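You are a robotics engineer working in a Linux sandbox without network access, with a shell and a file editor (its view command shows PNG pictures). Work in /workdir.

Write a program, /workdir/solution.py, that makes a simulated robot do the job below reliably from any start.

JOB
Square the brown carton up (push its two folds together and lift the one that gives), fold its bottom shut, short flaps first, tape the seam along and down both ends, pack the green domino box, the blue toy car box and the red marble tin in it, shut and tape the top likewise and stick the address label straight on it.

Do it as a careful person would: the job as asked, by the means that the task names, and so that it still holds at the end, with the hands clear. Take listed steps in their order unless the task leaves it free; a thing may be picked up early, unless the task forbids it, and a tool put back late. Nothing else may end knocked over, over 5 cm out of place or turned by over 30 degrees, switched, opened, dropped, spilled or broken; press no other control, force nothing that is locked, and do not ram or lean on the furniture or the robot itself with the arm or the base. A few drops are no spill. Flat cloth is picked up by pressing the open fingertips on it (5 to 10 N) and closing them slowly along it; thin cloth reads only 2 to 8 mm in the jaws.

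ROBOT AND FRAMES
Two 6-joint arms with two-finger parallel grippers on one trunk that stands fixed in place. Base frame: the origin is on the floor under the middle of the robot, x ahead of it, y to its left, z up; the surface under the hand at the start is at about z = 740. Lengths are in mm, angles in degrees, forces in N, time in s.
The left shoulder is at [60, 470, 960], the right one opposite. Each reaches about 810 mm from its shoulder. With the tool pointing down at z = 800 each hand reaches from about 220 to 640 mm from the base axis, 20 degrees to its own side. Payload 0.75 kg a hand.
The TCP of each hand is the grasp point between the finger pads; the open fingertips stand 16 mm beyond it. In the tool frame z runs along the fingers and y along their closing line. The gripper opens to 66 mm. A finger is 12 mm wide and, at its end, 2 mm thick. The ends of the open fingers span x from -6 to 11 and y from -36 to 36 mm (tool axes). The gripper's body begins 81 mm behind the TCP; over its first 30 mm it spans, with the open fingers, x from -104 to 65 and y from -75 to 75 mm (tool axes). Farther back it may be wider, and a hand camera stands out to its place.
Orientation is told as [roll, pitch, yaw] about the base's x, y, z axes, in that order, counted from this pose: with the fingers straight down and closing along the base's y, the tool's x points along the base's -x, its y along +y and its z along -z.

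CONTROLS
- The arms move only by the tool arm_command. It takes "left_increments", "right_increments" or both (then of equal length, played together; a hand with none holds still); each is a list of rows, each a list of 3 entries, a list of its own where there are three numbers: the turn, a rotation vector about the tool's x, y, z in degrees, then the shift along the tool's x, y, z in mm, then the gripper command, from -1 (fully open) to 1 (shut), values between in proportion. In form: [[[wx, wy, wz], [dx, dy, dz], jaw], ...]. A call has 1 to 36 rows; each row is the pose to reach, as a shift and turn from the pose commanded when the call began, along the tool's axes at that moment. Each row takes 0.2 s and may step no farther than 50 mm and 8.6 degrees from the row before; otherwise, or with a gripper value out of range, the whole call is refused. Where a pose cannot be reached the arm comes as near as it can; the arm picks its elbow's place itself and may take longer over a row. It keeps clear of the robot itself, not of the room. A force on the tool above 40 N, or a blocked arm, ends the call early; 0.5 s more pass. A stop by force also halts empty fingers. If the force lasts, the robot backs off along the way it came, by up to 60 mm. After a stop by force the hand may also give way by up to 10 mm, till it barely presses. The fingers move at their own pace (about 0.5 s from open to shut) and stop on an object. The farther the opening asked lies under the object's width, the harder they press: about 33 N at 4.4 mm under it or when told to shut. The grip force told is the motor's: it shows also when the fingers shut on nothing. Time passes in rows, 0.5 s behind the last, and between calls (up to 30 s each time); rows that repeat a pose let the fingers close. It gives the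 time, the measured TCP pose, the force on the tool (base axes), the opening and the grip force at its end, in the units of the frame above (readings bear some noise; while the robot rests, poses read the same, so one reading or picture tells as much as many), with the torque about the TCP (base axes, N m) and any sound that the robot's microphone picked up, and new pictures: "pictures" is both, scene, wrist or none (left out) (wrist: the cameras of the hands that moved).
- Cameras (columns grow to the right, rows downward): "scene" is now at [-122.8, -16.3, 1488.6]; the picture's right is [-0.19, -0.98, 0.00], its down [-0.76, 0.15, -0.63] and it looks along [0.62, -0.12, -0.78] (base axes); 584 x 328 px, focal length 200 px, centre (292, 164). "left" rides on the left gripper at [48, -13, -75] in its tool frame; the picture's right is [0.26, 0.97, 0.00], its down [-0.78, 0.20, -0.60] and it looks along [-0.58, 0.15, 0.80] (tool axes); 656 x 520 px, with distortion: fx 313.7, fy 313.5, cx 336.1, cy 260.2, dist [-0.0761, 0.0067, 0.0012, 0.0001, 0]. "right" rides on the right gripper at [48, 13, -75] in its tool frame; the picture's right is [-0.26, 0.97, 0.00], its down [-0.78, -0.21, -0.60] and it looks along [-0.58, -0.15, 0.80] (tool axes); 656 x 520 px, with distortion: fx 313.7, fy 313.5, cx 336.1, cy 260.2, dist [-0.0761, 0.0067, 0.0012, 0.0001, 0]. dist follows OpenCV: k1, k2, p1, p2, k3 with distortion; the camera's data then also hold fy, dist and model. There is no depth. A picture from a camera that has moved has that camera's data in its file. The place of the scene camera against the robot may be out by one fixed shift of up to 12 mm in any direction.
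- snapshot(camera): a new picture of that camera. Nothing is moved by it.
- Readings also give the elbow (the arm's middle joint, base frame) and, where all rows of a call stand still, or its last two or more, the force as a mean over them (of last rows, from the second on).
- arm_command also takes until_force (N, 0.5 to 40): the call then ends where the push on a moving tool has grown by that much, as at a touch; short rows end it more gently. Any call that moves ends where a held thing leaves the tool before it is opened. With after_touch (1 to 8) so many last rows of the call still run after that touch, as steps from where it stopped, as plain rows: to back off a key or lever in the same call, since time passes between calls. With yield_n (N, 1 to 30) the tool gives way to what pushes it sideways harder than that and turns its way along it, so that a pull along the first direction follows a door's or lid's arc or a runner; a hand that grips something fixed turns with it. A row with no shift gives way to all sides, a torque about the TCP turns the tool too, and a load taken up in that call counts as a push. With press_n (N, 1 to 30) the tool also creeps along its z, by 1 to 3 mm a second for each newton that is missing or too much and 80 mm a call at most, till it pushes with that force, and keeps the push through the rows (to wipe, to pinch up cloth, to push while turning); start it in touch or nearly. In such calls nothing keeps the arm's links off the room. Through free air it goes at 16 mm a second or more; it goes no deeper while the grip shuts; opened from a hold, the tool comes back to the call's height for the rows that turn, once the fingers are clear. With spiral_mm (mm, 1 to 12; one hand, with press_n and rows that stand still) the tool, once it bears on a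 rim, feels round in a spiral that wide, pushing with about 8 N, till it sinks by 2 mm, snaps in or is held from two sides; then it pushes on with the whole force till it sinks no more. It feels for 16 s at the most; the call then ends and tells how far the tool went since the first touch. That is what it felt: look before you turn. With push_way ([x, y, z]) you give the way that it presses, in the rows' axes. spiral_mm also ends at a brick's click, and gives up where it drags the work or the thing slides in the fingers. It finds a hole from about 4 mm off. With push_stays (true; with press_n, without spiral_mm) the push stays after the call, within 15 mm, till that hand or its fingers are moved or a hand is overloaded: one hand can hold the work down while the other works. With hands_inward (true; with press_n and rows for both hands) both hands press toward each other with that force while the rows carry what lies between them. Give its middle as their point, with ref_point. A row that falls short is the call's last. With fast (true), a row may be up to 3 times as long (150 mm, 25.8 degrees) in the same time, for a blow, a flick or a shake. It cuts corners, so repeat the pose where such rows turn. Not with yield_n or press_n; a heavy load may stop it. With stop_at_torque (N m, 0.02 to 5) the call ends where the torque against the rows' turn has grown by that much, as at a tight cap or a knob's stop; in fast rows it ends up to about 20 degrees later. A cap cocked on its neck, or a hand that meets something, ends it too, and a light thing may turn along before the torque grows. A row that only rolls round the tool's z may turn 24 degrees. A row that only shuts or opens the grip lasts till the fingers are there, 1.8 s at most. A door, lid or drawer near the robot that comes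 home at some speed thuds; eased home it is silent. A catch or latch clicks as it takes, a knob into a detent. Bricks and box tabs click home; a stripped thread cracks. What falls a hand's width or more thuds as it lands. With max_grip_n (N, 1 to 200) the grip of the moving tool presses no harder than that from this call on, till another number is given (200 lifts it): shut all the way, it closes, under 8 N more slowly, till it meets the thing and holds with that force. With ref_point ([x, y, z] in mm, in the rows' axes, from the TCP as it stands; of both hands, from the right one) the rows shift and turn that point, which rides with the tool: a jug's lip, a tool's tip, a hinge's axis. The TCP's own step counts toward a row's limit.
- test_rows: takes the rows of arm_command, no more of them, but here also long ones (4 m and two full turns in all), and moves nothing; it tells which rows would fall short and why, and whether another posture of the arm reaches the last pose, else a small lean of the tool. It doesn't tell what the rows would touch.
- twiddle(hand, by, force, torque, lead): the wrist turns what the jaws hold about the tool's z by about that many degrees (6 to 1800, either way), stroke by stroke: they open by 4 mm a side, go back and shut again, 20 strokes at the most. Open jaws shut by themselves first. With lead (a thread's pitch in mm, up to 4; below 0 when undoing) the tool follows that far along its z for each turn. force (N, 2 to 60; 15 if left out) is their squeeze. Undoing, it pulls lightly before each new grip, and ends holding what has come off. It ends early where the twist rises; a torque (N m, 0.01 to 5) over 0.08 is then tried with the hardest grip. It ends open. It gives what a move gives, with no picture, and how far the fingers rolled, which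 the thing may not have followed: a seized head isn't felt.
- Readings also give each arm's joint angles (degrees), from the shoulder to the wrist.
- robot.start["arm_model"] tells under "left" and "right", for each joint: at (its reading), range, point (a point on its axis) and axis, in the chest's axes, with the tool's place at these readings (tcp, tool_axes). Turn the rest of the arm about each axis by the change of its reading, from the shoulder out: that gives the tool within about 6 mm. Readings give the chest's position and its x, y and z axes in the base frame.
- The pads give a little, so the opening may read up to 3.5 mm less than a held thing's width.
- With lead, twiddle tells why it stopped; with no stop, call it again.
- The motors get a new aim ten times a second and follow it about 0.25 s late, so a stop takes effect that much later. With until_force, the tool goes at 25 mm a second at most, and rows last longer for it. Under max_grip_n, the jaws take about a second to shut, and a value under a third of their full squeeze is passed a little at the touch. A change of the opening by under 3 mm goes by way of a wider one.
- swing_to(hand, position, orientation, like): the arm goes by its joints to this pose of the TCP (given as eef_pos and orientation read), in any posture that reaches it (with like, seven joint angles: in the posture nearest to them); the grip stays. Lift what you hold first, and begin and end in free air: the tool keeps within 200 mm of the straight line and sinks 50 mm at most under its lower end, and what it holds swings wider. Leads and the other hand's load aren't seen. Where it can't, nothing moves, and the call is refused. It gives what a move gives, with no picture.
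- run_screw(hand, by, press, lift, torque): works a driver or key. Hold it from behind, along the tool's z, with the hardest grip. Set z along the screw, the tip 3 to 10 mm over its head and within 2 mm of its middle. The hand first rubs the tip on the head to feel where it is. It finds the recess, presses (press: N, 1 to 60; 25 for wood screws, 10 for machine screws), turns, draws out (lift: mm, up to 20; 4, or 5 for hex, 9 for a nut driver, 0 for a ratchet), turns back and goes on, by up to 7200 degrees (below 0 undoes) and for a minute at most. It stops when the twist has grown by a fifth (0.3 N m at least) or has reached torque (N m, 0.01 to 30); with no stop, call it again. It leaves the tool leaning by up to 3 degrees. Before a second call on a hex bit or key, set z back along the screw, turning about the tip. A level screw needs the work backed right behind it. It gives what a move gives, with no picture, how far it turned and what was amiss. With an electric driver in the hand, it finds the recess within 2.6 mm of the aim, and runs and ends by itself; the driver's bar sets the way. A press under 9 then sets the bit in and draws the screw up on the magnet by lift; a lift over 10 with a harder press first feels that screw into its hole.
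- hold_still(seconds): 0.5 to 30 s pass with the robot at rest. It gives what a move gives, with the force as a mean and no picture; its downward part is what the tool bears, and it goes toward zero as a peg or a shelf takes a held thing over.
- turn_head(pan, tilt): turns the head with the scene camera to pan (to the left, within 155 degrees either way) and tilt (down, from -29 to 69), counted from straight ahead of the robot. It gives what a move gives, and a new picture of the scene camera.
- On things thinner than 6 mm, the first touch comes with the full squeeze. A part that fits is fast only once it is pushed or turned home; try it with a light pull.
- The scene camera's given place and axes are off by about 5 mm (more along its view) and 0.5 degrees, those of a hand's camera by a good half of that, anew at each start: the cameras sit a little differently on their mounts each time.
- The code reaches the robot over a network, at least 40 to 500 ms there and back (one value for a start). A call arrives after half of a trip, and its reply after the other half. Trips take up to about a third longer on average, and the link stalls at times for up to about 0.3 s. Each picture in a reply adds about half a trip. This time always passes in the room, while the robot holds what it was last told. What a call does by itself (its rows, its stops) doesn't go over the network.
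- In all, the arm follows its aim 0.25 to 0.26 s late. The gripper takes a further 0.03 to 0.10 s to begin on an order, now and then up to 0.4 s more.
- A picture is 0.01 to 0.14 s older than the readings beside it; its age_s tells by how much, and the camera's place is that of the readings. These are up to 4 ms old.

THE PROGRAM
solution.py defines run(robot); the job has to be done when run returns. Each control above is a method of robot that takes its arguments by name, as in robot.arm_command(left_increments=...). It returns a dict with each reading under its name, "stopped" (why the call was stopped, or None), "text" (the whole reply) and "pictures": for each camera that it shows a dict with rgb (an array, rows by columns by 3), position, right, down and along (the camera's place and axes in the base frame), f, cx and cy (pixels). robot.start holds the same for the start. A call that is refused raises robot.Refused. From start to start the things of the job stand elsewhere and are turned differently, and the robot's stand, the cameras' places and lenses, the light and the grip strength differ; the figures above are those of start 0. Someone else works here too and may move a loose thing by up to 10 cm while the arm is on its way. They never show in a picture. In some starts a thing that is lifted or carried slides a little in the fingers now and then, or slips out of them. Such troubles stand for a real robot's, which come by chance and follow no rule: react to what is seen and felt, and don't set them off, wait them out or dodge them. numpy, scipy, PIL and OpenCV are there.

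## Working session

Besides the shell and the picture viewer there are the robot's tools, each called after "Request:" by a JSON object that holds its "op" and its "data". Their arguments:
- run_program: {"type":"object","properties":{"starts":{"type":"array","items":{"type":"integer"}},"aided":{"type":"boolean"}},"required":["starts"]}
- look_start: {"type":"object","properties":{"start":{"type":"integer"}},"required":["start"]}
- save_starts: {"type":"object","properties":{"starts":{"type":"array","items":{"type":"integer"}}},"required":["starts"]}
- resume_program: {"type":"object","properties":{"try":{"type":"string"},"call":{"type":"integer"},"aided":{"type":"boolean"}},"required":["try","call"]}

Start 0 reads:
clock: 0.0
left_eef_pos: [338.3, 106.5, 1014.6]
left_orientation: [0.6, 0.4, 0.0]
left_ft_force: [-0.1, 0.5, -0.9]
left_torque: [-0.03, 0.0, 0.0]
left_finger_gap: 66.1
left_grip_force: 0.0
left_joint angles: [52.6, 20.4, 0.0, 70.8, 0.0, 89.6, 52.5]
left_elbow: [159.3, 342.1, 1219.9]
right_eef_pos: [370.3, -195.3, 1035.5]
right_orientation: [-0.4, 0.4, 0.2]
right_ft_force: [0.5, -0.1, -0.2]
right_torque: [0.03, 0.02, 0.04]
right_finger_gap: 65.7
right_grip_force: 0.1
right_joint angles: [41.5, 11.2, 0.0, 80.3, 0.0, 89.1, 41.3]
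right_elbow: [145.1, -394.7, 1240.5]
chest position: [-0.0, 0.0, 959.9]
chest axes: [[1.0, 0.0, 0.0], [0.0, 1.0, 0.0], [0.0, 0.0, 1.0]]
head pan, tilt: [-11.0, 51.1]
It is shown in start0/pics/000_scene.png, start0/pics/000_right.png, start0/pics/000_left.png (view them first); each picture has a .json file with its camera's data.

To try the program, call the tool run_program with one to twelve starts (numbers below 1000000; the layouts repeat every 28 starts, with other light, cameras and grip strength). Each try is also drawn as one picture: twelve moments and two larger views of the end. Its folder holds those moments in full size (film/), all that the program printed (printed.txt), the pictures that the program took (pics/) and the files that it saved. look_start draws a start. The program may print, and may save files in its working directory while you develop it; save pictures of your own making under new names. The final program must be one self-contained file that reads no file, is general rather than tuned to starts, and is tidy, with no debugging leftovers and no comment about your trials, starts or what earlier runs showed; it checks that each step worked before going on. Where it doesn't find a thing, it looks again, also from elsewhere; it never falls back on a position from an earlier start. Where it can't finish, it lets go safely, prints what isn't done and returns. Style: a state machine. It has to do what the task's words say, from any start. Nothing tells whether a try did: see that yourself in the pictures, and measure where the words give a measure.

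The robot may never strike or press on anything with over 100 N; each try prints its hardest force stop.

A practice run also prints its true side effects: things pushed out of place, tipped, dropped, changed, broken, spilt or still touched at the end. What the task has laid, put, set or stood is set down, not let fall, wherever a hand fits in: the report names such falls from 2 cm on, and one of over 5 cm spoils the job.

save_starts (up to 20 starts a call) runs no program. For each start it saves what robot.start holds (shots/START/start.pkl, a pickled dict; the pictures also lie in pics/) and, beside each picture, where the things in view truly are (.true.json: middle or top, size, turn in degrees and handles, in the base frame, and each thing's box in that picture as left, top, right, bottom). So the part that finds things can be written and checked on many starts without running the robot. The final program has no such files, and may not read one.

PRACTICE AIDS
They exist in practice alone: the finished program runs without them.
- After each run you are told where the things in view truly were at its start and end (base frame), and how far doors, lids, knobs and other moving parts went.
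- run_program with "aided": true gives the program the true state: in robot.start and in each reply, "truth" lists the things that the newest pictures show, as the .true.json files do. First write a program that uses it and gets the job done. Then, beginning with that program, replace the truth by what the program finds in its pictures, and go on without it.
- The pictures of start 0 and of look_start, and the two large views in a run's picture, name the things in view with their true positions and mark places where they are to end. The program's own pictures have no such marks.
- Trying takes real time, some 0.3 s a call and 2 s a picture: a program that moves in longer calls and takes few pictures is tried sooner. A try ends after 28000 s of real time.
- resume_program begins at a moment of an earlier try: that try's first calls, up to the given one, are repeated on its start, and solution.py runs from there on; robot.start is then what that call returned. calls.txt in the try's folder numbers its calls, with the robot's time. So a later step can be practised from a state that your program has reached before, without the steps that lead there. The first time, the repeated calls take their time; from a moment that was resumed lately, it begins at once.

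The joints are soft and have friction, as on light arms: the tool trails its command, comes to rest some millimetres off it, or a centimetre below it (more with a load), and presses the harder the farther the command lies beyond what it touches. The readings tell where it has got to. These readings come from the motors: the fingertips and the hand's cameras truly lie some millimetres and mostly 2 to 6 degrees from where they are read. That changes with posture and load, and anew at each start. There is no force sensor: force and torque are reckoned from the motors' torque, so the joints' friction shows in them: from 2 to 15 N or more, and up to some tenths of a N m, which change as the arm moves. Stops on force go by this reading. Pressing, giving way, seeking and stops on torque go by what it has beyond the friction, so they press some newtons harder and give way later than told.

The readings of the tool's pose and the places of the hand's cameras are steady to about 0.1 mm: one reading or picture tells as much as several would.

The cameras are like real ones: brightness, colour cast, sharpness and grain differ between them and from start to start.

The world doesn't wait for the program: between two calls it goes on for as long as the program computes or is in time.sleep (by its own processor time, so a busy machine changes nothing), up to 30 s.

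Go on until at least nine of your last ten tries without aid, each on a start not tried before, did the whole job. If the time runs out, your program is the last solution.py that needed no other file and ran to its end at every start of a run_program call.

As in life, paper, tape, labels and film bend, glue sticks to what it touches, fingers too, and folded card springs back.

```bash
cd /workdir; ls -laR . | head -60; nproc; free -g; python3 -c "import numpy, scipy, cv2, PIL; print(numpy.__version__, scipy.__version__, cv2.__version__, PIL.__version__)"; python3 --version
```

```text
.:
total 16
drwxr-xr-x  4 agent agent 4096 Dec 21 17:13 .
drwxr-xr-x 22 root  root  4096 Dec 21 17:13 ..
drwxr-xr-x  2 agent agent 4096 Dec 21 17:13 pics
drwxr-xr-x  3 agent agent 4096 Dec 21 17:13 start0

./pics:
total 8
drwxr-xr-x 2 agent agent 4096 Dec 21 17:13 .
drwxr-xr-x 4 agent agent 4096 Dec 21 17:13 ..

./start0:
total 12
drwxr-xr-x 3 agent agent 4096 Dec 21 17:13 .
drwxr-xr-x 4 agent agent 4096 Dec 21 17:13 ..
drwxr-xr-x 2 agent agent 4096 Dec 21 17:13 pics

./start0/pics:
total 1088
drwxr-xr-x 2 agent agent   4096 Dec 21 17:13 .
drwxr-xr-x 3 agent agent   4096 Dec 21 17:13 ..
-rw-r--r-- 1 agent agent    273 Jan  1  1970 000_left.json
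-rw-r--r-- 1 agent agent 423372 Jan  1  1970 000_left.png
-rw-r--r-- 1 agent agent    276 Jan  1  1970 000_right.json
-rw-r--r-- 1 agent agent 410400 Jan  1  1970 000_right.png
-rw-r--r-- 1 agent agent    198 Jan  1  1970 000_scene.json
-rw-r--r-- 1 agent agent 253127 Jan  1  1970 000_scene.png
2
               total        used        free      shared  buff/cache   available
Mem:               3           0           3           0           0           3
Swap:              0           0           0
2.3.5 1.16.1 4.12.0 12.3.0
Python 3.13.15
```

View /workdir/start0/pics/000_scene.png

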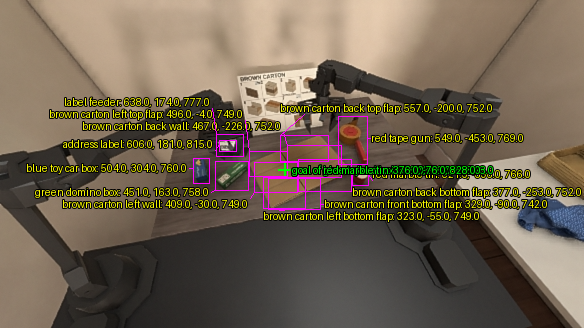

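View /workdir/start0/pics/000_right.png

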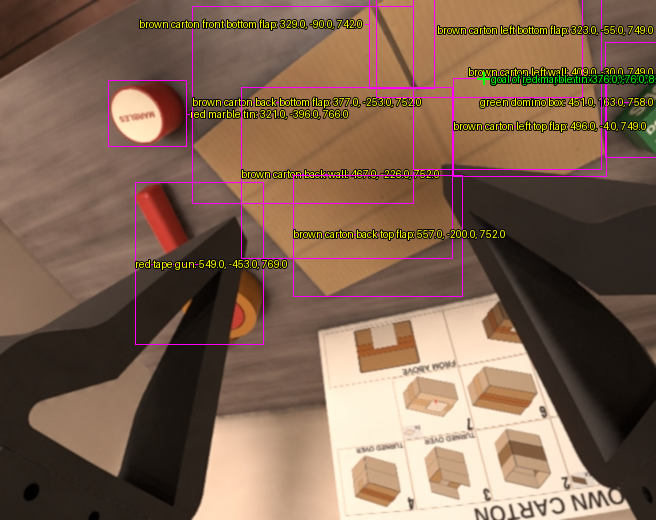

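View /workdir/start0/pics/000_left.png

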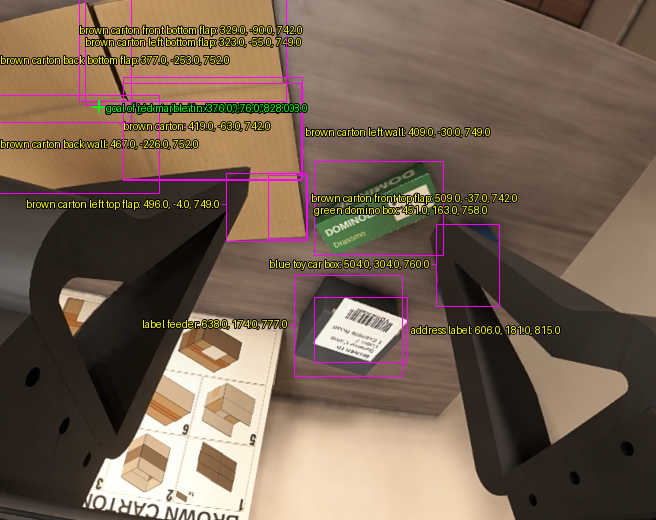

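Request:
{"op": "save_starts", "data": {"starts": [0,1,2,3,4,5,6,7,8,9,10,11,12,13]}}

```text
shots/0: start.pkl, pics/000_scene.true.json, pics/000_right.true.json, pics/000_left.true.json
shots/1: start.pkl, pics/000_scene.true.json, pics/000_right.true.json, pics/000_left.true.json
shots/2: start.pkl, pics/000_scene.true.json, pics/000_right.true.json, pics/000_left.true.json
shots/3: start.pkl, pics/000_scene.true.json, pics/000_right.true.json, pics/000_left.true.json
shots/4: start.pkl, pics/000_scene.true.json, pics/000_right.true.json, pics/000_left.true.json
shots/5: start.pkl, pics/000_scene.true.json, pics/000_right.true.json, pics/000_left.true.json
shots/6: start.pkl, pics/000_scene.true.json, pics/000_right.true.json, pics/000_left.true.json
shots/7: start.pkl, pics/000_scene.true.json, pics/000_right.true.json, pics/000_left.true.json
shots/8: start.pkl, pics/000_scene.true.json, pics/000_right.true.json, pics/000_left.true.json
shots/9: start.pkl, pics/000_scene.true.json, pics/000_right.true.json, pics/000_left.true.json
shots/10: start.pkl, pics/000_scene.true.json, pics/000_right.true.json, pics/000_left.true.json
shots/11: start.pkl, pics/000_scene.true.json, pics/000_right.true.json, pics/000_left.true.json
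shots/12: start.pkl, pics/000_scene.true.json, pics/000_right.true.json, pics/000_left.true.json
shots/13: start.pkl, pics/000_scene.true.json, pics/000_right.true.json, pics/000_left.true.json
```

```bash
cd /workdir; cat start0/pics/*.json
```

```text
{"position": [291.3, 92.7, 1088.3], "right": [-0.2555, 0.9667, 0.0124], "down": [0.7803, 0.1987, 0.5931], "along": [0.5709, 0.1612, -0.8051], "f": 313.7, "cx": 336.1, "cy": 260.2, "fy": 313.5, "dist": [-0.0761, 0.0067, 0.0012, 0.0001, 0], "model": "radial", "age_s": 0.029}{"position": [322.7, -182.6, 1109.9], "right": [0.2528, 0.9675, -0.0081], "down": [0.7804, -0.199, 0.5928], "along": [0.5719, -0.1561, -0.8053], "f": 313.7, "cx": 336.1, "cy": 260.2, "fy": 313.5, "dist": [-0.0761, 0.0067, 0.0012, 0.0001, 0], "model": "radial", "age_s": 0.031}{"position": [-122.8, -16.3, 1488.6], "right": [-0.1901, -0.9818, 0.0], "down": [-0.7639, 0.1479, -0.6281], "along": [0.6167, -0.1194, -0.7781], "f": 199.7, "cx": 292.0, "cy": 164.0, "age_s": 0.054}
```

Request:
{"op": "save_starts", "data": {"starts": [14,15,16,17,18,19,20,21,22,23,24,25,26,27]}}

```text
shots/14: start.pkl, pics/000_scene.true.json, pics/000_right.true.json, pics/000_left.true.json
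shots/15: start.pkl, pics/000_scene.true.json, pics/000_right.true.json, pics/000_left.true.json
shots/16: start.pkl, pics/000_scene.true.json, pics/000_right.true.json, pics/000_left.true.json
shots/17: start.pkl, pics/000_scene.true.json, pics/000_right.true.json, pics/000_left.true.json
shots/18: start.pkl, pics/000_scene.true.json, pics/000_right.true.json, pics/000_left.true.json
shots/19: start.pkl, pics/000_scene.true.json, pics/000_right.true.json, pics/000_left.true.json
shots/20: start.pkl, pics/000_scene.true.json, pics/000_right.true.json, pics/000_left.true.json
shots/21: start.pkl, pics/000_scene.true.json, pics/000_right.true.json, pics/000_left.true.json
shots/22: start.pkl, pics/000_scene.true.json, pics/000_right.true.json, pics/000_left.true.json
shots/23: start.pkl, pics/000_scene.true.json, pics/000_right.true.json, pics/000_left.true.json
shots/24: start.pkl, pics/000_scene.true.json, pics/000_right.true.json, pics/000_left.true.json
shots/25: start.pkl, pics/000_scene.true.json, pics/000_right.true.json, pics/000_left.true.json
shots/26: start.pkl, pics/000_scene.true.json, pics/000_right.true.json, pics/000_left.true.json
shots/27: start.pkl, pics/000_scene.true.json, pics/000_right.true.json, pics/000_left.true.json
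```

```bash
cd /workdir; ls shots/0 shots/0/pics; python3 -c "
import json,pickle
d=json.load(open('shots/0/pics/000_scene.true.json'))
for t in (d if isinstance(d,list) else d.items()): print(t)
s=pickle.load(open('shots/0/start.pkl','rb'))
for k,v in s.items():
    if k=='pictures': print({c:{a:(b if a!='rgb' else b.shape) for a,b in p.items()} for c,p in v.items()})
    else: print(k,':',v)
"
```

```text
shots/0:
pics
start.pkl

shots/0/pics:
000_left.json
000_left.png
000_left.true.json
000_right.json
000_right.png
000_right.true.json
000_scene.json
000_scene.png
000_scene.true.json
('time_s', 0.0)
('things', [{'name': 'brown carton', 'centre': [419.0, -63.0, 742.0], 'size': [240.0, 101.0, 4.0], 'yaw': -74.0, 'tilt': 0, 'foot_top_z': [740.0, 743.0]}, {'name': 'green domino box', 'centre': [451.0, 163.0, 758.0], 'size': [140.0, 50.0, 36.0], 'yaw': 131.0, 'tilt': 0, 'foot_top_z': [740.0, 776.0], 'box': [215, 161, 248, 190]}, {'name': 'brown carton inside', 'top': [376.0, -76.0, 828.0], 'size': [228.0, 158.0], 'yaw': -74.0}, {'name': 'blue toy car box', 'centre': [504.0, 304.0, 760.0], 'size': [110.0, 45.0, 40.0], 'yaw': 11.0, 'tilt': 0, 'foot_top_z': [740.0, 780.0], 'box': [193, 158, 209, 183]}, {'name': 'red marble tin', 'centre': [321.0, -396.0, 766.0], 'size': [56.0, 56.0, 52.0], 'yaw': -101.0, 'tilt': 0, 'foot_top_z': [740.0, 792.0], 'box': [352, 169, 368, 185]}, {'name': 'address label', 'centre': [606.0, 181.0, 815.0], 'size': [92.0, 100.0, 0.0], 'yaw': -103.0, 'tilt': 0, 'foot_top_z': [814.0, 816.0], 'box': [219, 140, 236, 151]}, {'name': 'brown carton back bottom flap', 'centre': [377.0, -253.0, 752.0], 'handles': [[355.0, -300.0, 752.0]], 'moves': 'turns', 'axis': [0.28, -0.96, 0.0], 'pivot': [419.0, -241.0, 752.0], 'now': 0.0, 'shut_open': [90.0, 0.0], 'box':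 [298, 159, 351, 191]}, {'name': 'brown carton back wall', 'centre': [467.0, -226.0, 752.0], 'moves': 'turns', 'axis': [-0.96, -0.28, 0.0], 'pivot': [501.0, -341.0, 750.0], 'now': 178.0, 'shut_open': [90.0, 0.0], 'box': [287, 145, 341, 177]}, {'name': 'brown carton left wall', 'centre': [409.0, -30.0, 749.0], 'moves': 'turns', 'axis': [-0.96, -0.28, 0.0], 'pivot': [433.0, -111.0, 750.0], 'now': 2.0, 'shut_open': [90.0, 0.0], 'box': [254, 162, 297, 192]}, {'name': 'brown carton left bottom flap', 'centre': [323.0, -55.0, 749.0], 'handles': [[297.0, -91.0, 750.0]], 'moves': 'turns', 'axis': [0.28, -0.96, 0.03], 'pivot': [364.0, -43.0, 749.0], 'now': 0.0, 'shut_open': [90.0, 0.0], 'box': [263, 177, 305, 208]}, {'name': 'brown carton front bottom flap', 'centre': [329.0, -90.0, 742.0], 'handles': [[285.0, -62.0, 742.0]], 'moves': 'turns', 'axis': [-0.28, 0.96, 0.0], 'pivot': [371.0, -78.0, 742.0], 'now': 0.0, 'shut_open': [90.0, 0.0], 'box': [268, 178, 320, 209]}, {'name': 'brown carton left top flap', 'centre': [496.0, -4.0, 749.0], 'handles': [[529.0, 6.0, 749.0]], 'moves': 'turns', 'axis': [-0.28, 0.96, -0.03], 'pivot': [454.0, -17.0, 749.0], 'now': 0.0, 'shut_open': [90.0, 0.0], 'box': [249, 151, 287, 176]}, {'name': 'brown carton back top flap', 'centre': [557.0, -200.0, 752.0], 'handles': [[591.0, -190.0, 752.0]], 'moves': 'turns', 'axis': [-0.28, 0.96, 0.0], 'pivot': [516.0, -212.0, 752.0], 'now': 0.0, 'shut_open': [90.0, 0.0], 'box': [280, 135, 328, 161]}, {'name': 'brown carton front top flap', 'centre': [509.0, -37.0, 742.0], 'handles': [[543.0, -27.0, 742.0]], 'moves': 'turns', 'axis': [0.28, -0.96, 0.0], 'pivot': [468.0, -49.0, 742.0], 'now': 0.0, 'shut_open': [90.0, 0.0]}, {'name': 'label feeder', 'centre': [638.0, 174.0, 777.0], 'size': [120.0, 118.0, 75.0], 'yaw':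 -103.0, 'tilt': 0, 'foot_top_z': [740.0, 815.0], 'box': [216, 134, 243, 156]}, {'name': 'red tape gun', 'centre': [549.0, -453.0, 769.0], 'size': [307.0, 125.0, 58.0], 'yaw': -7.0, 'tilt': 0, 'foot_top_z': [740.0, 798.0], 'handles': [[454.0, -458.0, 769.0]], 'box': [338, 116, 367, 164]}])
stopped : None
text : clock: 0.0
left_eef_pos: [338.3, 106.5, 1014.6]
left_orientation: [0.6, 0.4, 0.0]
left_ft_force: [-0.1, 0.5, -0.9]
left_torque: [-0.03, 0.0, 0.0]
left_finger_gap: 66.1
left_grip_force: 0.0
left_joint angles: [52.6, 20.4, 0.0, 70.8, 0.0, 89.6, 52.5]
left_elbow: [159.3, 342.1, 1219.9]
right_eef_pos: [370.3, -195.3, 1035.5]
right_orientation: [-0.4, 0.4, 0.2]
right_ft_force: [0.5, -0.1, -0.2]
right_torque: [0.03, 0.02, 0.04]
right_finger_gap: 65.7
right_grip_force: 0.1
right_joint angles: [41.5, 11.2, 0.0, 80.3, 0.0, 89.1, 41.3]
right_elbow: [145.1, -394.7, 1240.5]
chest position: [-0.0, 0.0, 959.9]
chest axes: [[1.0, 0.0, 0.0], [0.0, 1.0, 0.0], [0.0, 0.0, 1.0]]
head pan, tilt: [-11.0, 51.1]
clock : 0.0
left_eef_pos : [338.3, 106.5, 1014.6]
left_orientation : [0.6, 0.4, 0.0]
left_ft_force : [-0.1, 0.5, -0.9]
left_torque : [-0.03, 0.0, 0.0]
left_finger_gap : 66.1
left_grip_force : 0.0
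left_joint angles : [52.6, 20.4, 0.0, 70.8, 0.0, 89.6, 52.5]
left_elbow : [159.3, 342.1, 1219.9]
right_eef_pos : [370.3, -195.3, 1035.5]
right_orientation : [-0.4, 0.4, 0.2]
right_ft_force : [0.5, -0.1, -0.2]
right_torque : [0.03, 0.02, 0.04]
right_finger_gap : 65.7
right_grip_force : 0.1
right_joint angles : [41.5, 11.2, 0.0, 80.3, 0.0, 89.1, 41.3]
right_elbow : [145.1, -394.7, 1240.5]
chest position : [-0.0, 0.0, 959.9]
chest axes : [[1.0, 0.0, 0.0], [0.0, 1.0, 0.0], [0.0, 0.0, 1.0]]
head pan, tilt : [-11.0, 51.1]
{'scene': {'position': array([-122.8,  -16.3, 1488.6]), 'right': array([-0.1901, -0.9818,  0.    ]), 'down': array([-0.7639,  0.1479, -0.6281]), 'along': array([ 0.6167, -0.1194, -0.7781]), 'f': 199.7, 'cx': 292.0, 'cy': 164.0, 'age_s': 0.054, 'rgb': (328, 584, 3)}, 'right': {'position': array([ 322.7, -182.6, 1109.9]), 'right': array([ 0.2528,  0.9675, -0.0081]), 'down': array([ 0.7804, -0.199 ,  0.5928]), 'along': array([ 0.5719, -0.1561, -0.8053]), 'f': 313.7, 'cx': 336.1, 'cy': 260.2, 'fy': 313.5, 'dist': array([-0.0761,  0.0067,  0.0012,  0.0001,  0.    ]), 'model': 'radial', 'age_s': 0.031, 'rgb': (520, 656, 3)}, 'left': {'position': array([ 291.3,   92.7, 1088.3]), 'right': array([-0.2555,  0.9667,  0.0124]), 'down': array([0.7803, 0.1987, 0.5931]), 'along': array([ 0.5709,  0.1612, -0.8051]), 'f': 313.7, 'cx': 336.1, 'cy': 260.2, 'fy': 313.5, 'dist': array([-0.0761,  0.0067,  0.0012,  0.0001,  0.    ]), 'model': 'radial', 'age_s': 0.029, 'rgb': (520, 656, 3)}}
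arm_model : {'left': {'at': [52.58, 20.42, 0.0, 70.76, 0.0, 89.61, 52.5], 'range': [[-175.0, 175.0], [-104.0, 70.0], [0.0, 0.0], [2.0, 178.0], [-175.0, 175.0], [-105.0, 126.0], [-175.0, 175.0]], 'point': [[60.0, 470.0, -48.0], [60.0, 470.0, 0.0], [60.0, 470.0, 0.0], [157.5, 342.5, 260.4], [279.0, 183.7, 256.2], [339.8, 104.3, 254.2], [338.9, 105.5, 149.5]], 'axis': [[0.0, 0.0, -1.0], [0.7942, 0.6076, 0.0], [0.0, 0.0, 0.0], [0.7942, 0.6076, 0.0], [-0.6075, 0.794, 0.0206], [0.7942, 0.6076, -0.0001], [0.0085, -0.011, 0.9999]], 'slides': [False, False, False, False, False, False, False], 'tcp': [338.2, 106.5, 54.5], 'tool_axes': [[-1.0, 0.0006, 0.0077], [0.0007, 0.9999, 0.011], [-0.0077, 0.011, -0.9999]]}, 'right': {'at': [41.53, 11.17, 0.0, 80.28, 0.0, 89.13, 41.3], 'range': [[-175.0, 175.0], [-104.0, 70.0], [0.0, 0.0], [2.0, 178.0], [-175.0, 175.0], [-105.0, 126.0], [-175.0, 175.0]], 'point': [[60.0, -470.0, -48.1], [60.0, -470.0, 0.0], [60.0, -470.0, 0.0], [147.2, -392.7, 282.8], [296.9, -260.2, 277.7], [371.8, -193.9, 275.2], [371.0, -194.6, 170.4]], 'axis': [[0.0, 0.0, 1.0], [-0.663, 0.7486, 0.0], [0.0, 0.0, 0.0], [-0.663, 0.7486, 0.0], [0.7484, 0.6628, -0.0254], [-0.663, 0.7486, -0.0001], [-0.0075, -0.0067, -0.9999]], 'slides': [False, False, False, False, False, False, False], 'tcp': [370.3, -195.3, 75.4], 'tool_axes': [[-1.0, -0.0031, 0.0067], [-0.0032, 1.0, -0.0067], [-0.0067, -0.0067, -1.0]]}}
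```

```bash
cd /workdir; mkdir -p tools view; python3 -c "
import json,pickle
for s in range(28):
    T={}
    for c in ['left','right','scene']:
        for t in json.load(open(f'shots/{s}/pics/000_{c}.true.json'))['things']: T[t['name']]=t
    st=pickle.load(open(f'shots/{s}/start.pkl','rb'))
    def f(n):
        if n not in T: return '-'
        t=T[n]; return '%d,%d/%d'%(t['centre'][0],t['centre'][1],t['yaw'])
    c=T['brown carton']
    print(s,'cart',f('brown carton'),c['size'],c['foot_top_z'][0],'dom',f('green domino box'),'car',f('blue toy car box'),'tin',f('red marble tin'),'lab',f('address label'),'gun',f('red tape gun'), 'pan',st['head pan, tilt'])
"
python3 -c "
from PIL import Image
import numpy as np
ims=[Image.open(f'/workdir/shots/{s}/pics/000_scene.png').crop((150,40,450,240)).resize((450,300),Image.LANCZOS) for s in range(12)]
W=Image.new('RGB',(1800,900))
for i,im in enumerate(ims): W.paste(im,((i%4)*450,(i//4)*300))
W.save('/workdir/view/a.png')
"
```

```text
0 cart 419,-63/-74 [240.0, 101.0, 4.0] 740.0 dom 451,163/131 car 504,304/11 tin 321,-396/-101 lab 606,181/-103 gun 549,-453/-7 pan [-11.0, 51.1]Traceback (most recent call last):
  File "<string>", line 11, in <module>
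    c=T['brown carton']
      ~^^^^^^^^^^^^^^^^
KeyError: 'brown carton'
```

View /workdir/view/a.png

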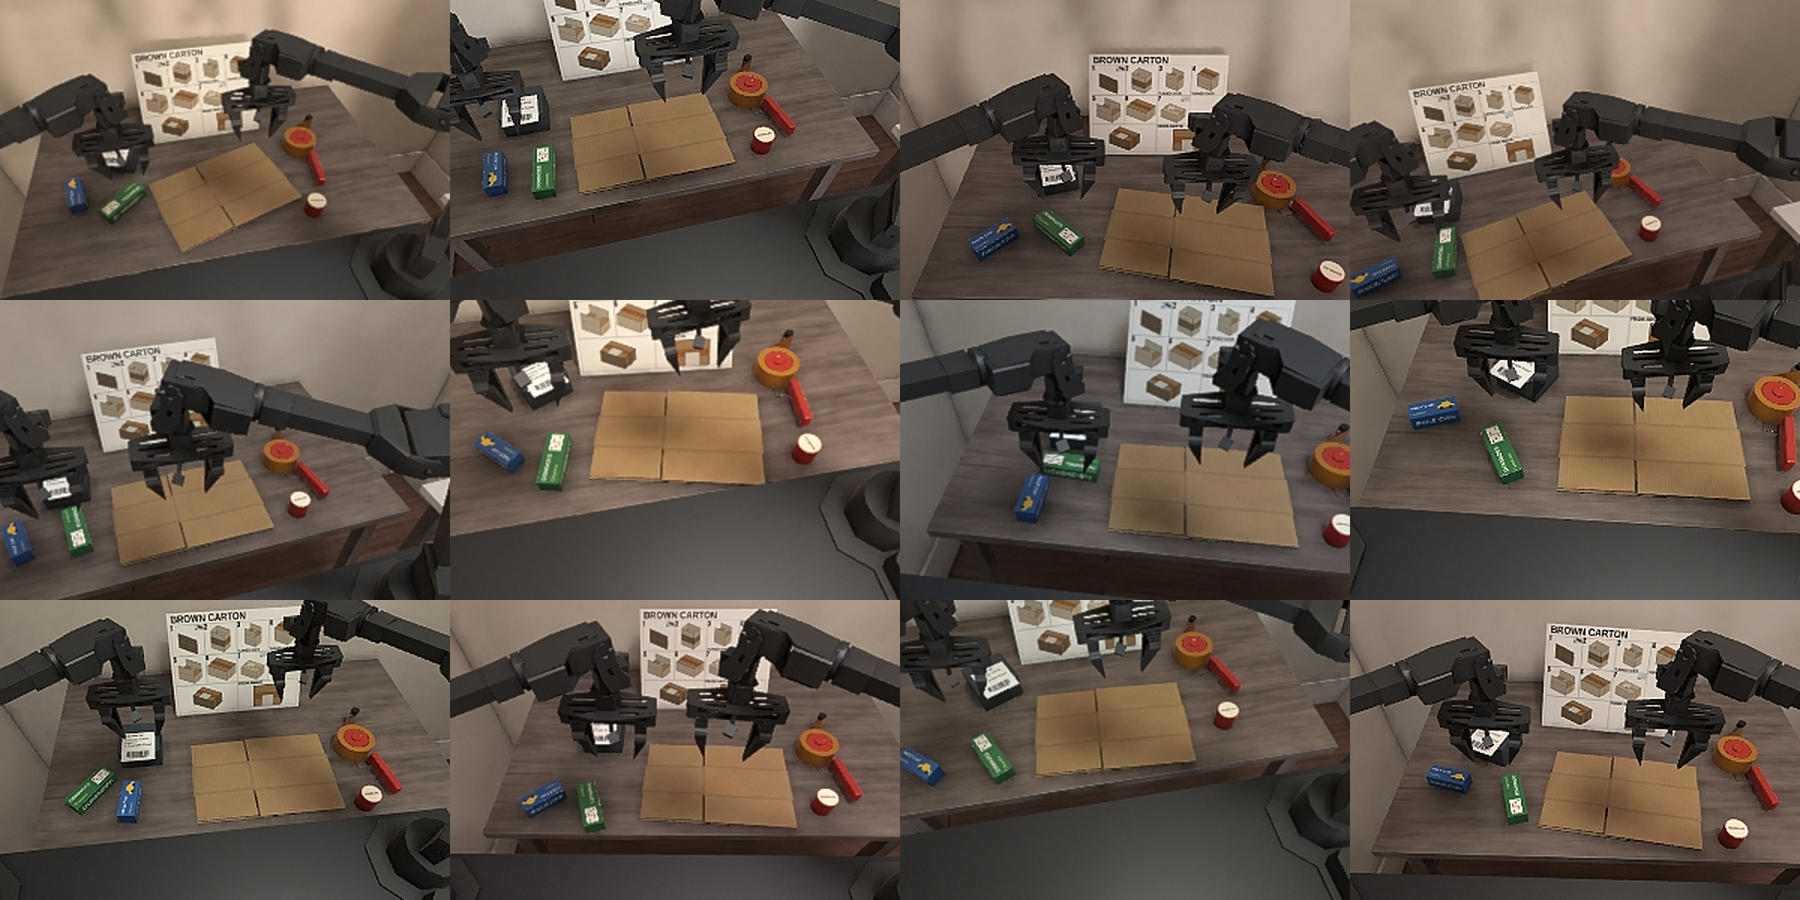

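```bash
cd /workdir; python3 -c "
import json,pickle
for s in range(28):
    T={}
    for c in ['left','right','scene']:
        for t in json.load(open(f'shots/{s}/pics/000_{c}.true.json'))['things']: T[t['name']]=t
    st=pickle.load(open(f'shots/{s}/start.pkl','rb'))
    def f(n):
        if n not in T: return '-'
        t=T[n]; return '%d,%d/%d'%(t['centre'][0],t['centre'][1],t['yaw'])
    c=T['brown carton inside']
    sc=st['pictures']['scene']
    print(s,'cart',f('brown carton'),c['yaw'],c['size'],'z',T['green domino box']['foot_top_z'][0],'dom',f('green domino box'),'car',f('blue toy car box'),'tin',f('red marble tin'),'lab',f('address label'),'gun',f('red tape gun'), 'f',sc['f'], sc['position'].round(), st['arm_model']['left']['point'][1], st['chest position'][2])
"

```

```text
0 cart 419,-63/-74 -74.0 [228.0, 158.0] z 740.0 dom 451,163/131 car 504,304/11 tin 321,-396/-101 lab 606,181/-103 gun 549,-453/-7 f 199.7 [-123.  -16. 1489.] [60.0, 470.0, 0.0] 959.9
1 cart - -90.0 [228.0, 158.0] z 740.0 dom 450,150/-3 car 471,270/-179 tin 410,-420/-90 lab 623,190/-90 gun - f 236.9 [-129.  -18. 1482.] [60.0, 470.0, 0.0] 960.0
2 cart 471,-91/-100 -100.0 [228.0, 158.0] z 740.0 dom 453,155/-131 car 424,312/-47 tin 330,-479/57 lab 619,177/-74 gun - f 243.4 [-1.150e+02  1.000e+00  1.497e+03] [60.0, 470.0, 0.0] 960.0
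3 cart 428,-24/-80 -80.0 [228.0, 158.0] z 740.0 dom 480,151/-5 car 446,323/109 tin 402,-407/-79 lab 624,171/-98 gun - f 224.8 [-116.  -25. 1501.] [60.0, 470.0, 0.0] 960.0
4 cart 505,-45/-90 -90.0 [228.0, 158.0] z 740.0 dom 498,168/-170 car 498,311/17 tin 410,-420/-90 lab 623,190/-90 gun - f 233.1 [-120.  -25. 1496.] [60.0, 470.0, 0.0] 959.9
5 cart 415,-71/-104 -104.0 [228.0, 158.0] z 740.0 dom 364,148/-13 car 412,276/46 tin 280,-436/13 lab 583,155/-67 gun - f 241.3 [-136.  -13. 1475.] [60.0, 470.0, 0.0] 960.0
6 cart 505,-45/-90 -90.0 [228.0, 158.0] z 740.0 dom 533,184/86 car 426,251/177 tin 410,-420/-90 lab 623,190/-90 gun - f 271.5 [-121.   10. 1490.] [60.0, 470.0, 0.0] 960.2
7 cart 426,-65/-90 -90.0 [228.0, 158.0] z 740.0 dom 370,183/28 car 471,357/-71 tin 294,-446/-81 lab 579,170/-119 gun 521,-446/-10 f 267.8 [-132.    6. 1477.] [60.0, 470.0, 0.0] 960.0
8 cart 384,-123/-91 -91.0 [228.0, 158.0] z 740.0 dom 378,278/-40 car 327,170/-7 tin 260,-470/-90 lab 473,140/-90 gun 419,-516/10 f 207.5 [-129.   -9. 1480.] [60.0, 470.0, 0.0] 960.0
9 cart 447,-61/-94 -94.0 [228.0, 158.0] z 740.0 dom 351,197/-163 car 372,326/128 tin 360,-420/-90 lab 573,190/-90 gun - f 217.1 [-1.240e+02  1.000e+00  1.485e+03] [60.0, 470.0, 0.0] 960.0
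10 cart 450,-21/-95 -95.0 [228.0, 158.0] z 740.0 dom 392,210/27 car 395,387/-131 tin 406,-409/-88 lab 605,184/-65 gun - f 228.1 [-135.  -13. 1475.] [60.0, 470.0, 0.0] 960.0
11 cart 475,-65/-98 -98.0 [228.0, 158.0] z 740.0 dom 436,138/-165 car 494,324/-104 tin 336,-406/-92 lab 598,230/-113 gun - f 235.0 [-121.    3. 1490.] [60.0, 470.0, 0.0] 959.8
12 cart 470,-27/-74 -74.0 [228.0, 158.0] z 740.0 dom 436,154/-171 car 429,312/-133 tin 387,-405/-72 lab 672,203/-75 gun - f 242.9 [-112.   11. 1504.] [60.0, 470.0, 0.0] 960.2
13 cart 403,-53/-91 -91.0 [228.0, 158.0] z 740.0 dom 320,163/-16 car 394,300/-134 tin 368,-395/-118 lab 534,209/-61 gun - f 210.1 [-114.   14. 1500.] [60.0, 470.0, 0.0] 959.9
14 cart 490,-50/-94 -94.0 [228.0, 158.0] z 740.0 dom 483,123/-5 car 452,300/124 tin 332,-470/20 lab 622,224/-73 gun - f 271.8 [-121.    2. 1489.] [60.0, 470.0, 0.0] 960.1
15 cart 505,-45/-90 -90.0 [228.0, 158.0] z 740.0 dom 483,185/-8 car 543,305/71 tin 410,-420/-90 lab 623,190/-90 gun - f 237.9 [-112.    5. 1502.] [60.0, 470.0, 0.0] 960.1
16 cart 505,-45/-90 -90.0 [228.0, 158.0] z 740.0 dom 483,148/-149 car 445,292/25 tin 356,-436/28 lab 623,190/-90 gun - f 241.3 [-116.  -22. 1500.] [60.0, 470.0, 0.0] 959.9
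17 cart 455,-45/-90 -90.0 [228.0, 158.0] z 740.0 dom 387,144/-4 car 458,235/-162 tin 307,-471/158 lab 573,190/-90 gun - f 207.8 [-118.   -9. 1494.] [60.0, 470.0, 0.0] 960.0
18 cart 505,-45/-90 -90.0 [228.0, 158.0] z 740.0 dom 450,150/-3 car 414,320/101 tin 410,-420/-90 lab 623,190/-90 gun - f 195.8 [-124.  -17. 1487.] [60.0, 470.0, 0.0] 960.0
19 cart - -90.0 [228.0, 158.0] z 740.0 dom 459,188/26 car 559,314/18 tin 385,-421/-101 lab 586,173/-95 gun 574,-437/27 f 220.5 [-135.  -25. 1478.] [60.0, 470.0, 0.0] 960.0
20 cart 455,-45/-90 -90.0 [228.0, 158.0] z 740.0 dom 445,175/86 car 400,340/-144 tin 360,-420/-90 lab 573,190/-90 gun - f 260.1 [-128.    8. 1481.] [60.0, 470.0, 0.0] 960.1
21 cart - -90.0 [228.0, 158.0] z 740.0 dom 450,150/-3 car 546,323/-94 tin 410,-420/-90 lab 623,190/-90 gun - f 253.0 [-119.    5. 1492.] [60.0, 470.0, 0.0] 959.9
22 cart 395,-69/-68 -68.0 [228.0, 158.0] z 740.0 dom 337,212/74 car 405,358/138 tin 311,-384/-68 lab 530,257/-104 gun - f 197.3 [-138.   20. 1474.] [60.0, 470.0, 0.0] 960.0
23 cart 456,-55/-96 -96.0 [228.0, 158.0] z 740.0 dom 400,150/-3 car 379,333/67 tin 360,-420/-90 lab 573,190/-90 gun - f 202.8 [-128.   14. 1482.] [60.0, 470.0, 0.0] 960.1
24 cart 410,-173/-78 -78.0 [228.0, 158.0] z 740.0 dom 337,189/91 car 245,227/-74 tin 249,-373/-83 lab 481,166/-106 gun 509,-516/-8 f 201.8 [-126.  -37. 1493.] [60.0, 470.0, 0.0] 960.1
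25 cart - -90.0 [228.0, 158.0] z 740.0 dom 492,203/16 car 572,318/139 tin 410,-420/-90 lab 623,190/-90 gun - f 262.4 [-112.   -6. 1502.] [60.0, 470.0, 0.0] 959.9
26 cart 505,-45/-90 -90.0 [228.0, 158.0] z 740.0 dom 504,132/-176 car 551,321/-130 tin 410,-420/-90 lab 623,190/-90 gun - f 222.1 [-133.  -22. 1479.] [60.0, 470.0, 0.0] 960.1
27 cart 499,-114/-92 -92.0 [228.0, 158.0] z 740.0 dom 513,105/-180 car 533,242/91 tin 353,-465/-23 lab 623,140/-90 gun - f 202.1 [-111.  -13. 1507.] [60.0, 470.0, 0.0] 960.0
```

```bash
mkdir -p /workdir/dev && cd /workdir/dev && cat > lib0.py <<'EOF'
import numpy as np, cv2, time, json
from scipy.spatial.transform import Rotation as Rot, Slerp
np.set_printoptions(precision=1, suppress=True, linewidth=160)
R0 = np.diag([-1.0, 1.0, -1.0])
def V(*a): return np.array(a, float)
def unit(v):
    v = np.asarray(v, float); return v / np.linalg.norm(v)
def rpy(r, p, y): return Rot.from_euler('xyz', [r, p, y], degrees=True).as_matrix() @ R0
def to_rpy(R): return Rot.from_matrix(R @ R0).as_euler('xyz', degrees=True)
def rot(axis, deg): return Rot.from_rotvec(unit(axis) * np.radians(deg)).as_matrix()
def rv(R): return Rot.from_matrix(R).as_rotvec(degrees=True)
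def frame(z, x=None, y=None):
    z = unit(z)
    if x is not None:
        x = np.asarray(x, float); x = unit(x - z * (x @ z)); y = np.cross(z, x)
    else:
        y = np.asarray(y, float); y = unit(y - z * (y @ z)); x = np.cross(y, z)
    return np.column_stack([x, y, z])
class Rig:
    def __init__(s, robot):
        s.r = robot; s.last = robot.start
        s.cmd = {h: s.pose(h) for h in ('left', 'right')}
        s.jaw = {h: 1 - 2 * min(66, s.last[h + '_finger_gap']) / 66 for h in ('left', 'right')}
    def pose(s, h): return V(*s.last[h + '_eef_pos']), rpy(*s.last[h + '_orientation'])
    def force(s, h): return V(*s.last[h + '_ft_force'])
    def show(s, tag=''):
        L = s.last
        for h in ('left', 'right'):
            if h + '_eef_pos' in L:
                p, R = s.pose(h)
                print(tag, h[0], 't%.1f' % L['clock'], p, V(*L[h + '_orientation']), 'e', p - s.cmd[h][0], rv(R @ s.cmd[h][1].T), 'F', s.force(h), 'gap', L[h + '_finger_gap'], L['stopped'] or '')
    def go(s, left=None, right=None, step=30, dstep=6, hold=0, **kw):
        """each hand: list of (p, R, jaw), None keeps; both lists of equal length"""
        W = {h: (w if isinstance(w, list) else [w]) for h, w in (('left', left), ('right', right)) if w is not None}
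        cur = {h: (s.cmd[h][0], s.cmd[h][1], s.jaw[h]) for h in W}
        rows = {h: [] for h in W}
        for i in range(max(len(w) for w in W.values())):
            nxt = {}; n = 1
            for h, w in W.items():
                t = tuple(w[min(i, len(w) - 1)]) + (None,) * 2
                nxt[h] = tuple(cur[h][k] if t[k] is None else t[k] for k in range(3))
                n = max(n, int(np.ceil(np.linalg.norm(nxt[h][0] - cur[h][0]) / step)), int(np.ceil(np.linalg.norm(rv(cur[h][1].T @ nxt[h][1])) / dstep)))
            for h in W:
                (p0, Ra, j0), (p1, Rb, j1) = cur[h], nxt[h]
                w = rv(Ra.T @ Rb)
                for k in range(1, n + 1):
                    rows[h].append((p0 + (p1 - p0) * k / n, Ra @ Rot.from_rotvec(w * k / n, degrees=True).as_matrix(), j1))
            cur = nxt
        for h in W: rows[h] += [rows[h][-1]] * hold
        N = len(next(iter(rows.values())))
        pics = kw.pop('pictures', 'none')
        for a in range(0, N, 36):
            args = {}
            for h in W:
                p0, Ra = s.cmd[h]
                args[h + '_increments'] = [[rv(Ra.T @ R).tolist(), (Ra.T @ (p - p0)).tolist(), float(j)] for p, R, j in rows[h][a:a + 36]]
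            s.last = s.r.arm_command(pictures=pics if a + 36 >= N else 'none', **args, **kw)
            for h in W:
                p, R, j = rows[h][a:a + 36][-1]
                s.cmd[h] = (p, R); s.jaw[h] = j
            if s.last['stopped']:
                for h in W: s.cmd[h] = s.pose(h)
                break
        return s.last
EOF
cat > e1.py <<'EOF'
def run(robot):
    g = Rig(robot)
    print([a for a in dir(robot) if not a.startswith('_')])
    # sheet
    r = g.go(right=(V(560,-120,900), rpy(0,-50,15)), left=(V(450,250,1000),), pictures='both'); print(r['text']); print(r.keys()); g.show()
    r = g.go(right=(V(620,-100,900), rpy(0,-50,15)), pictures='wrist'); g.show()
    # gun
    r = g.go(right=(V(500,-450,950), rpy(0,20,0)), left=(V(560,190,950), rpy(0,10,0)), pictures='wrist'); g.show()
    r = g.go(right=(V(590,-450,880), rpy(0,30,0)), left=(V(520,190,830), rpy(0,-40,0)), pictures='wrist'); g.show()
    r = g.go(right=(V(590,-450,950), rpy(0,0,0)), left=(V(520,280,950), rpy(0,0,0))); g.show()
    r = g.go(right=(V(600,-570,830), rpy(0,-20,90)), left=(V(600,290,830), rpy(0,-30,-90)), pictures='wrist'); g.show()
    r = g.go(right=(V(590,-450,950), rpy(0,0,0)), left=(V(520,280,950), rpy(0,0,0))); g.show()
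    r = g.go(right=(V(600,-350,830), rpy(0,0,-70)), left=(V(400,100,790), rpy(0,-20,-100)), pictures='both'); g.show()
    print(r.get('truth'))
EOF
cat lib0.py e1.py > ../solution.py
```

```text
(no output)
```

Request:
{"op": "run_program", "data": {"starts": [0], "aided": true}}

```text
start 0: the program ran to its end; ended at 23 s after 8 calls; force stops 0; side effects: none; picture: runs/003_start0/film.png
truly, at the start (base frame, mm): brown carton middle [419.0, -63.0, 742.0], turned -74.0 degrees; green domino box middle [451.0, 163.0, 758.0], turned 131.0 degrees; brown carton inside top [376.0, -76.0, 828.0], turned -74.0 degrees; blue toy car box middle [504.0, 304.0, 760.0], turned 11.0 degrees; red marble tin middle [321.0, -396.0, 766.0], turned -101.0 degrees; address label middle [606.0, 181.0, 815.0], turned -103.0 degrees; brown carton back bottom flap middle [377.0, -253.0, 752.0], turned to 0.0 degrees (shut 90.0, open 0.0); brown carton back wall middle [467.0, -226.0, 752.0], turned to 178.0 degrees (shut 90.0, open 0.0); brown carton left wall middle [409.0, -30.0, 749.0], turned to 2.0 degrees (shut 90.0, open 0.0); brown carton left bottom flap middle [323.0, -55.0, 749.0], turned to 0.0 degrees (shut 90.0, open 0.0); brown carton front bottom flap middle [329.0, -90.0, 742.0], turned to 0.0 degrees (shut 90.0, open 0.0); brown carton left top flap middle [496.0, -4.0, 749.0], turned to 0.0 degrees (shut 90.0, open 0.0); brown carton back top flap middle [557.0, -200.0, 752.0], turned to 0.0 degrees (shut 90.0, open 0.0); brown carton front top flap middle [509.0, -37.0, 742.0], turned to 0.0 degrees (shut 90.0, open 0.0); label feeder middle [638.0, 174.0, 777.0], turned -103.0 degrees; red tape gun middle [549.0, -453.0, 769.0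], turned -7.0 degrees
truly, at the end (base frame, mm): brown carton middle [419.0, -63.0, 742.0], turned -74.0 degrees; green domino box middle [451.0, 163.0, 758.0], turned 131.0 degrees; brown carton inside top [376.0, -76.0, 828.0], turned -74.0 degrees; blue toy car box middle [504.0, 304.0, 760.0], turned 11.0 degrees; red marble tin middle [321.0, -396.0, 766.0], turned -101.0 degrees; address label middle [606.0, 181.0, 815.0], turned -103.0 degrees; brown carton back top flap middle [557.0, -200.0, 752.0], turned to 0.0 degrees (shut 90.0, open 0.0); brown carton left wall middle [409.0, -30.0, 749.0], turned to 2.0 degrees (shut 90.0, open 0.0); brown carton left top flap middle [496.0, -4.0, 749.0], turned to 0.0 degrees (shut 90.0, open 0.0); red tape gun middle [549.0, -453.0, 769.0], turned -7.0 degrees; brown carton back wall middle [467.0, -226.0, 752.0], turned to 178.0 degrees (shut 90.0, open 0.0); brown carton left bottom flap middle [323.0, -55.0, 749.0], turned to 0.0 degrees (shut 90.0, open 0.0); brown carton front top flap middle [509.0, -37.0, 742.0], turned to 0.0 degrees (shut 90.0, open 0.0); brown carton front bottom flap middle [329.0, -90.0, 742.0], turned to 0.0 degrees (shut 90.0, open 0.0); brown carton back bottom flap middle [377.0, -253.0, 752.0], turned to 0.0 degrees (shut 90.0, open 0.0); leaflet middle [806.0, -131.0, 873.0], turned -89.0 degrees
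truly, parts that move: brown carton back bottom flap turns from 90 (shut) to 0 (open) degrees: 0 at the start, 0 to 0 on the way, 0 at the end; brown carton back wall turns from 90 (shut) to 0 (open) degrees: 178 at the start, 178 to 178 on the way, 178 at the end; brown carton left wall turns from 90 (shut) to 0 (open) degrees: 2 at the start, 2 to 2 on the way, 2 at the end; brown carton left bottom flap turns from 90 (shut) to 0 (open) degrees: 0 at the start, 0 to 0 on the way, 0 at the end; brown carton front bottom flap turns from 90 (shut) to 0 (open) degrees: 0 at the start, 0 to 0 on the way, 0 at the end; brown carton left top flap turns from 90 (shut) to 0 (open) degrees: 0 at the start, 0 to 0 on the way, 0 at the end; brown carton back top flap turns from 90 (shut) to 0 (open) degrees: 0 at the start, 0 to 0 on the way, 0 at the end; brown carton front top flap turns from 90 (shut) to 0 (open) degrees: 0 at the start, 0 to 0 on the way, 0 at the end
ame': 'blue toy car box', 'centre': [504.0, 304.0, 760.0], 'size': [110.0, 45.0, 40.0], 'yaw': 11.0, 'tilt': 0, 'foot_top_z': [740.0, 780.0]}, {'name': 'red marble tin', 'centre': [321.0, -396.0, 766.0], 'size': [56.0, 56.0, 52.0], 'yaw': -101.0, 'tilt': 0, 'foot_top_z': [740.0, 792.0]}, {'name': 'address label', 'centre': [606.0, 181.0, 815.0], 'size': [92.0, 100.0, 0.0], 'yaw': -103.0, 'tilt': 0, 'foot_top_z': [814.0, 816.0]}, {'name': 'brown carton back top flap', 'centre': [557.0, -200.0, 752.0], 'handles': [[591.0, -190.0, 752.0]], 'moves': 'turns', 'axis': [-0.28, 0.96, 0.0], 'pivot': [516.0, -212.0, 752.0], 'now': 0.0, 'shut_open': [90.0, 0.0]}, {'name': 'brown carton left wall', 'centre': [409.0, -30.0, 749.0], 'moves': 'turns', 'axis': [-0.96, -0.28, 0.0], 'pivot': [433.0, -111.0, 750.0], 'now': 2.0, 'shut_open':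 [90.0, 0.0]}, {'name': 'red tape gun', 'centre': [549.0, -453.0, 769.0], 'size': [307.0, 125.0, 58.0], 'yaw': -7.0, 'tilt': 0, 'foot_top_z': [740.0, 798.0], 'handles': [[454.0, -458.0, 769.0]]}, {'name': 'brown carton left top flap', 'centre': [496.0, -4.0, 749.0], 'handles': [[529.0, 6.0, 749.0]], 'moves': 'turns', 'axis': [-0.28, 0.96, -0.03], 'pivot': [454.0, -17.0, 749.0], 'now': 0.0, 'shut_open': [90.0, 0.0]}, {'name': 'brown carton back wall', 'centre': [467.0, -226.0, 752.0], 'moves': 'turns', 'axis': [-0.96, -0.28, 0.0], 'pivot': [501.0, -341.0, 750.0], 'now': 178.0, 'shut_open': [90.0, 0.0]}, {'name': 'brown carton left bottom flap', 'centre': [323.0, -55.0, 749.0], 'handles': [[297.0, -91.0, 750.0]], 'moves': 'turns', 'axis': [0.28, -0.96, 0.03], 'pivot': [364.0, -43.0, 749.0], 'now': 0.0, 'shut_open': [90.0, 0.0]}, {'name': 'brown carton front top flap', 'centre': [509.0, -37.0, 742.0], 'handles': [[543.0, -27.0, 742.0]], 'moves': 'turns', 'axis': [0.28, -0.96, 0.0], 'pivot': [468.0, -49.0, 742.0], 'now': 0.0, 'shut_open': [90.0, 0.0]}, {'name': 'brown carton front bottom flap', 'centre': [329.0, -90.0, 742.0], 'handles': [[285.0, -62.0, 742.0]], 'moves': 'turns', 'axis': [-0.28, 0.96, 0.0], 'pivot': [371.0, -78.0, 742.0], 'now': 0.0, 'shut_open': [90.0, 0.0]}, {'name': 'brown carton back bottom flap', 'centre': [377.0, -253.0, 752.0], 'handles': [[355.0, -300.0, 752.0]], 'moves': 'turns', 'axis': [0.28, -0.96, 0.0], 'pivot': [419.0, -241.0, 752.0], 'now': 0.0, 'shut_open': [90.0, 0.0]}, {'name': 'leaflet', 'centre': [806.0, -131.0, 873.0], 'size': [420.0, 193.0, 265.0], 'yaw': -89.0, 'tilt': 0, 'foot_top_z': [740.0, 1005.0]}]
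```

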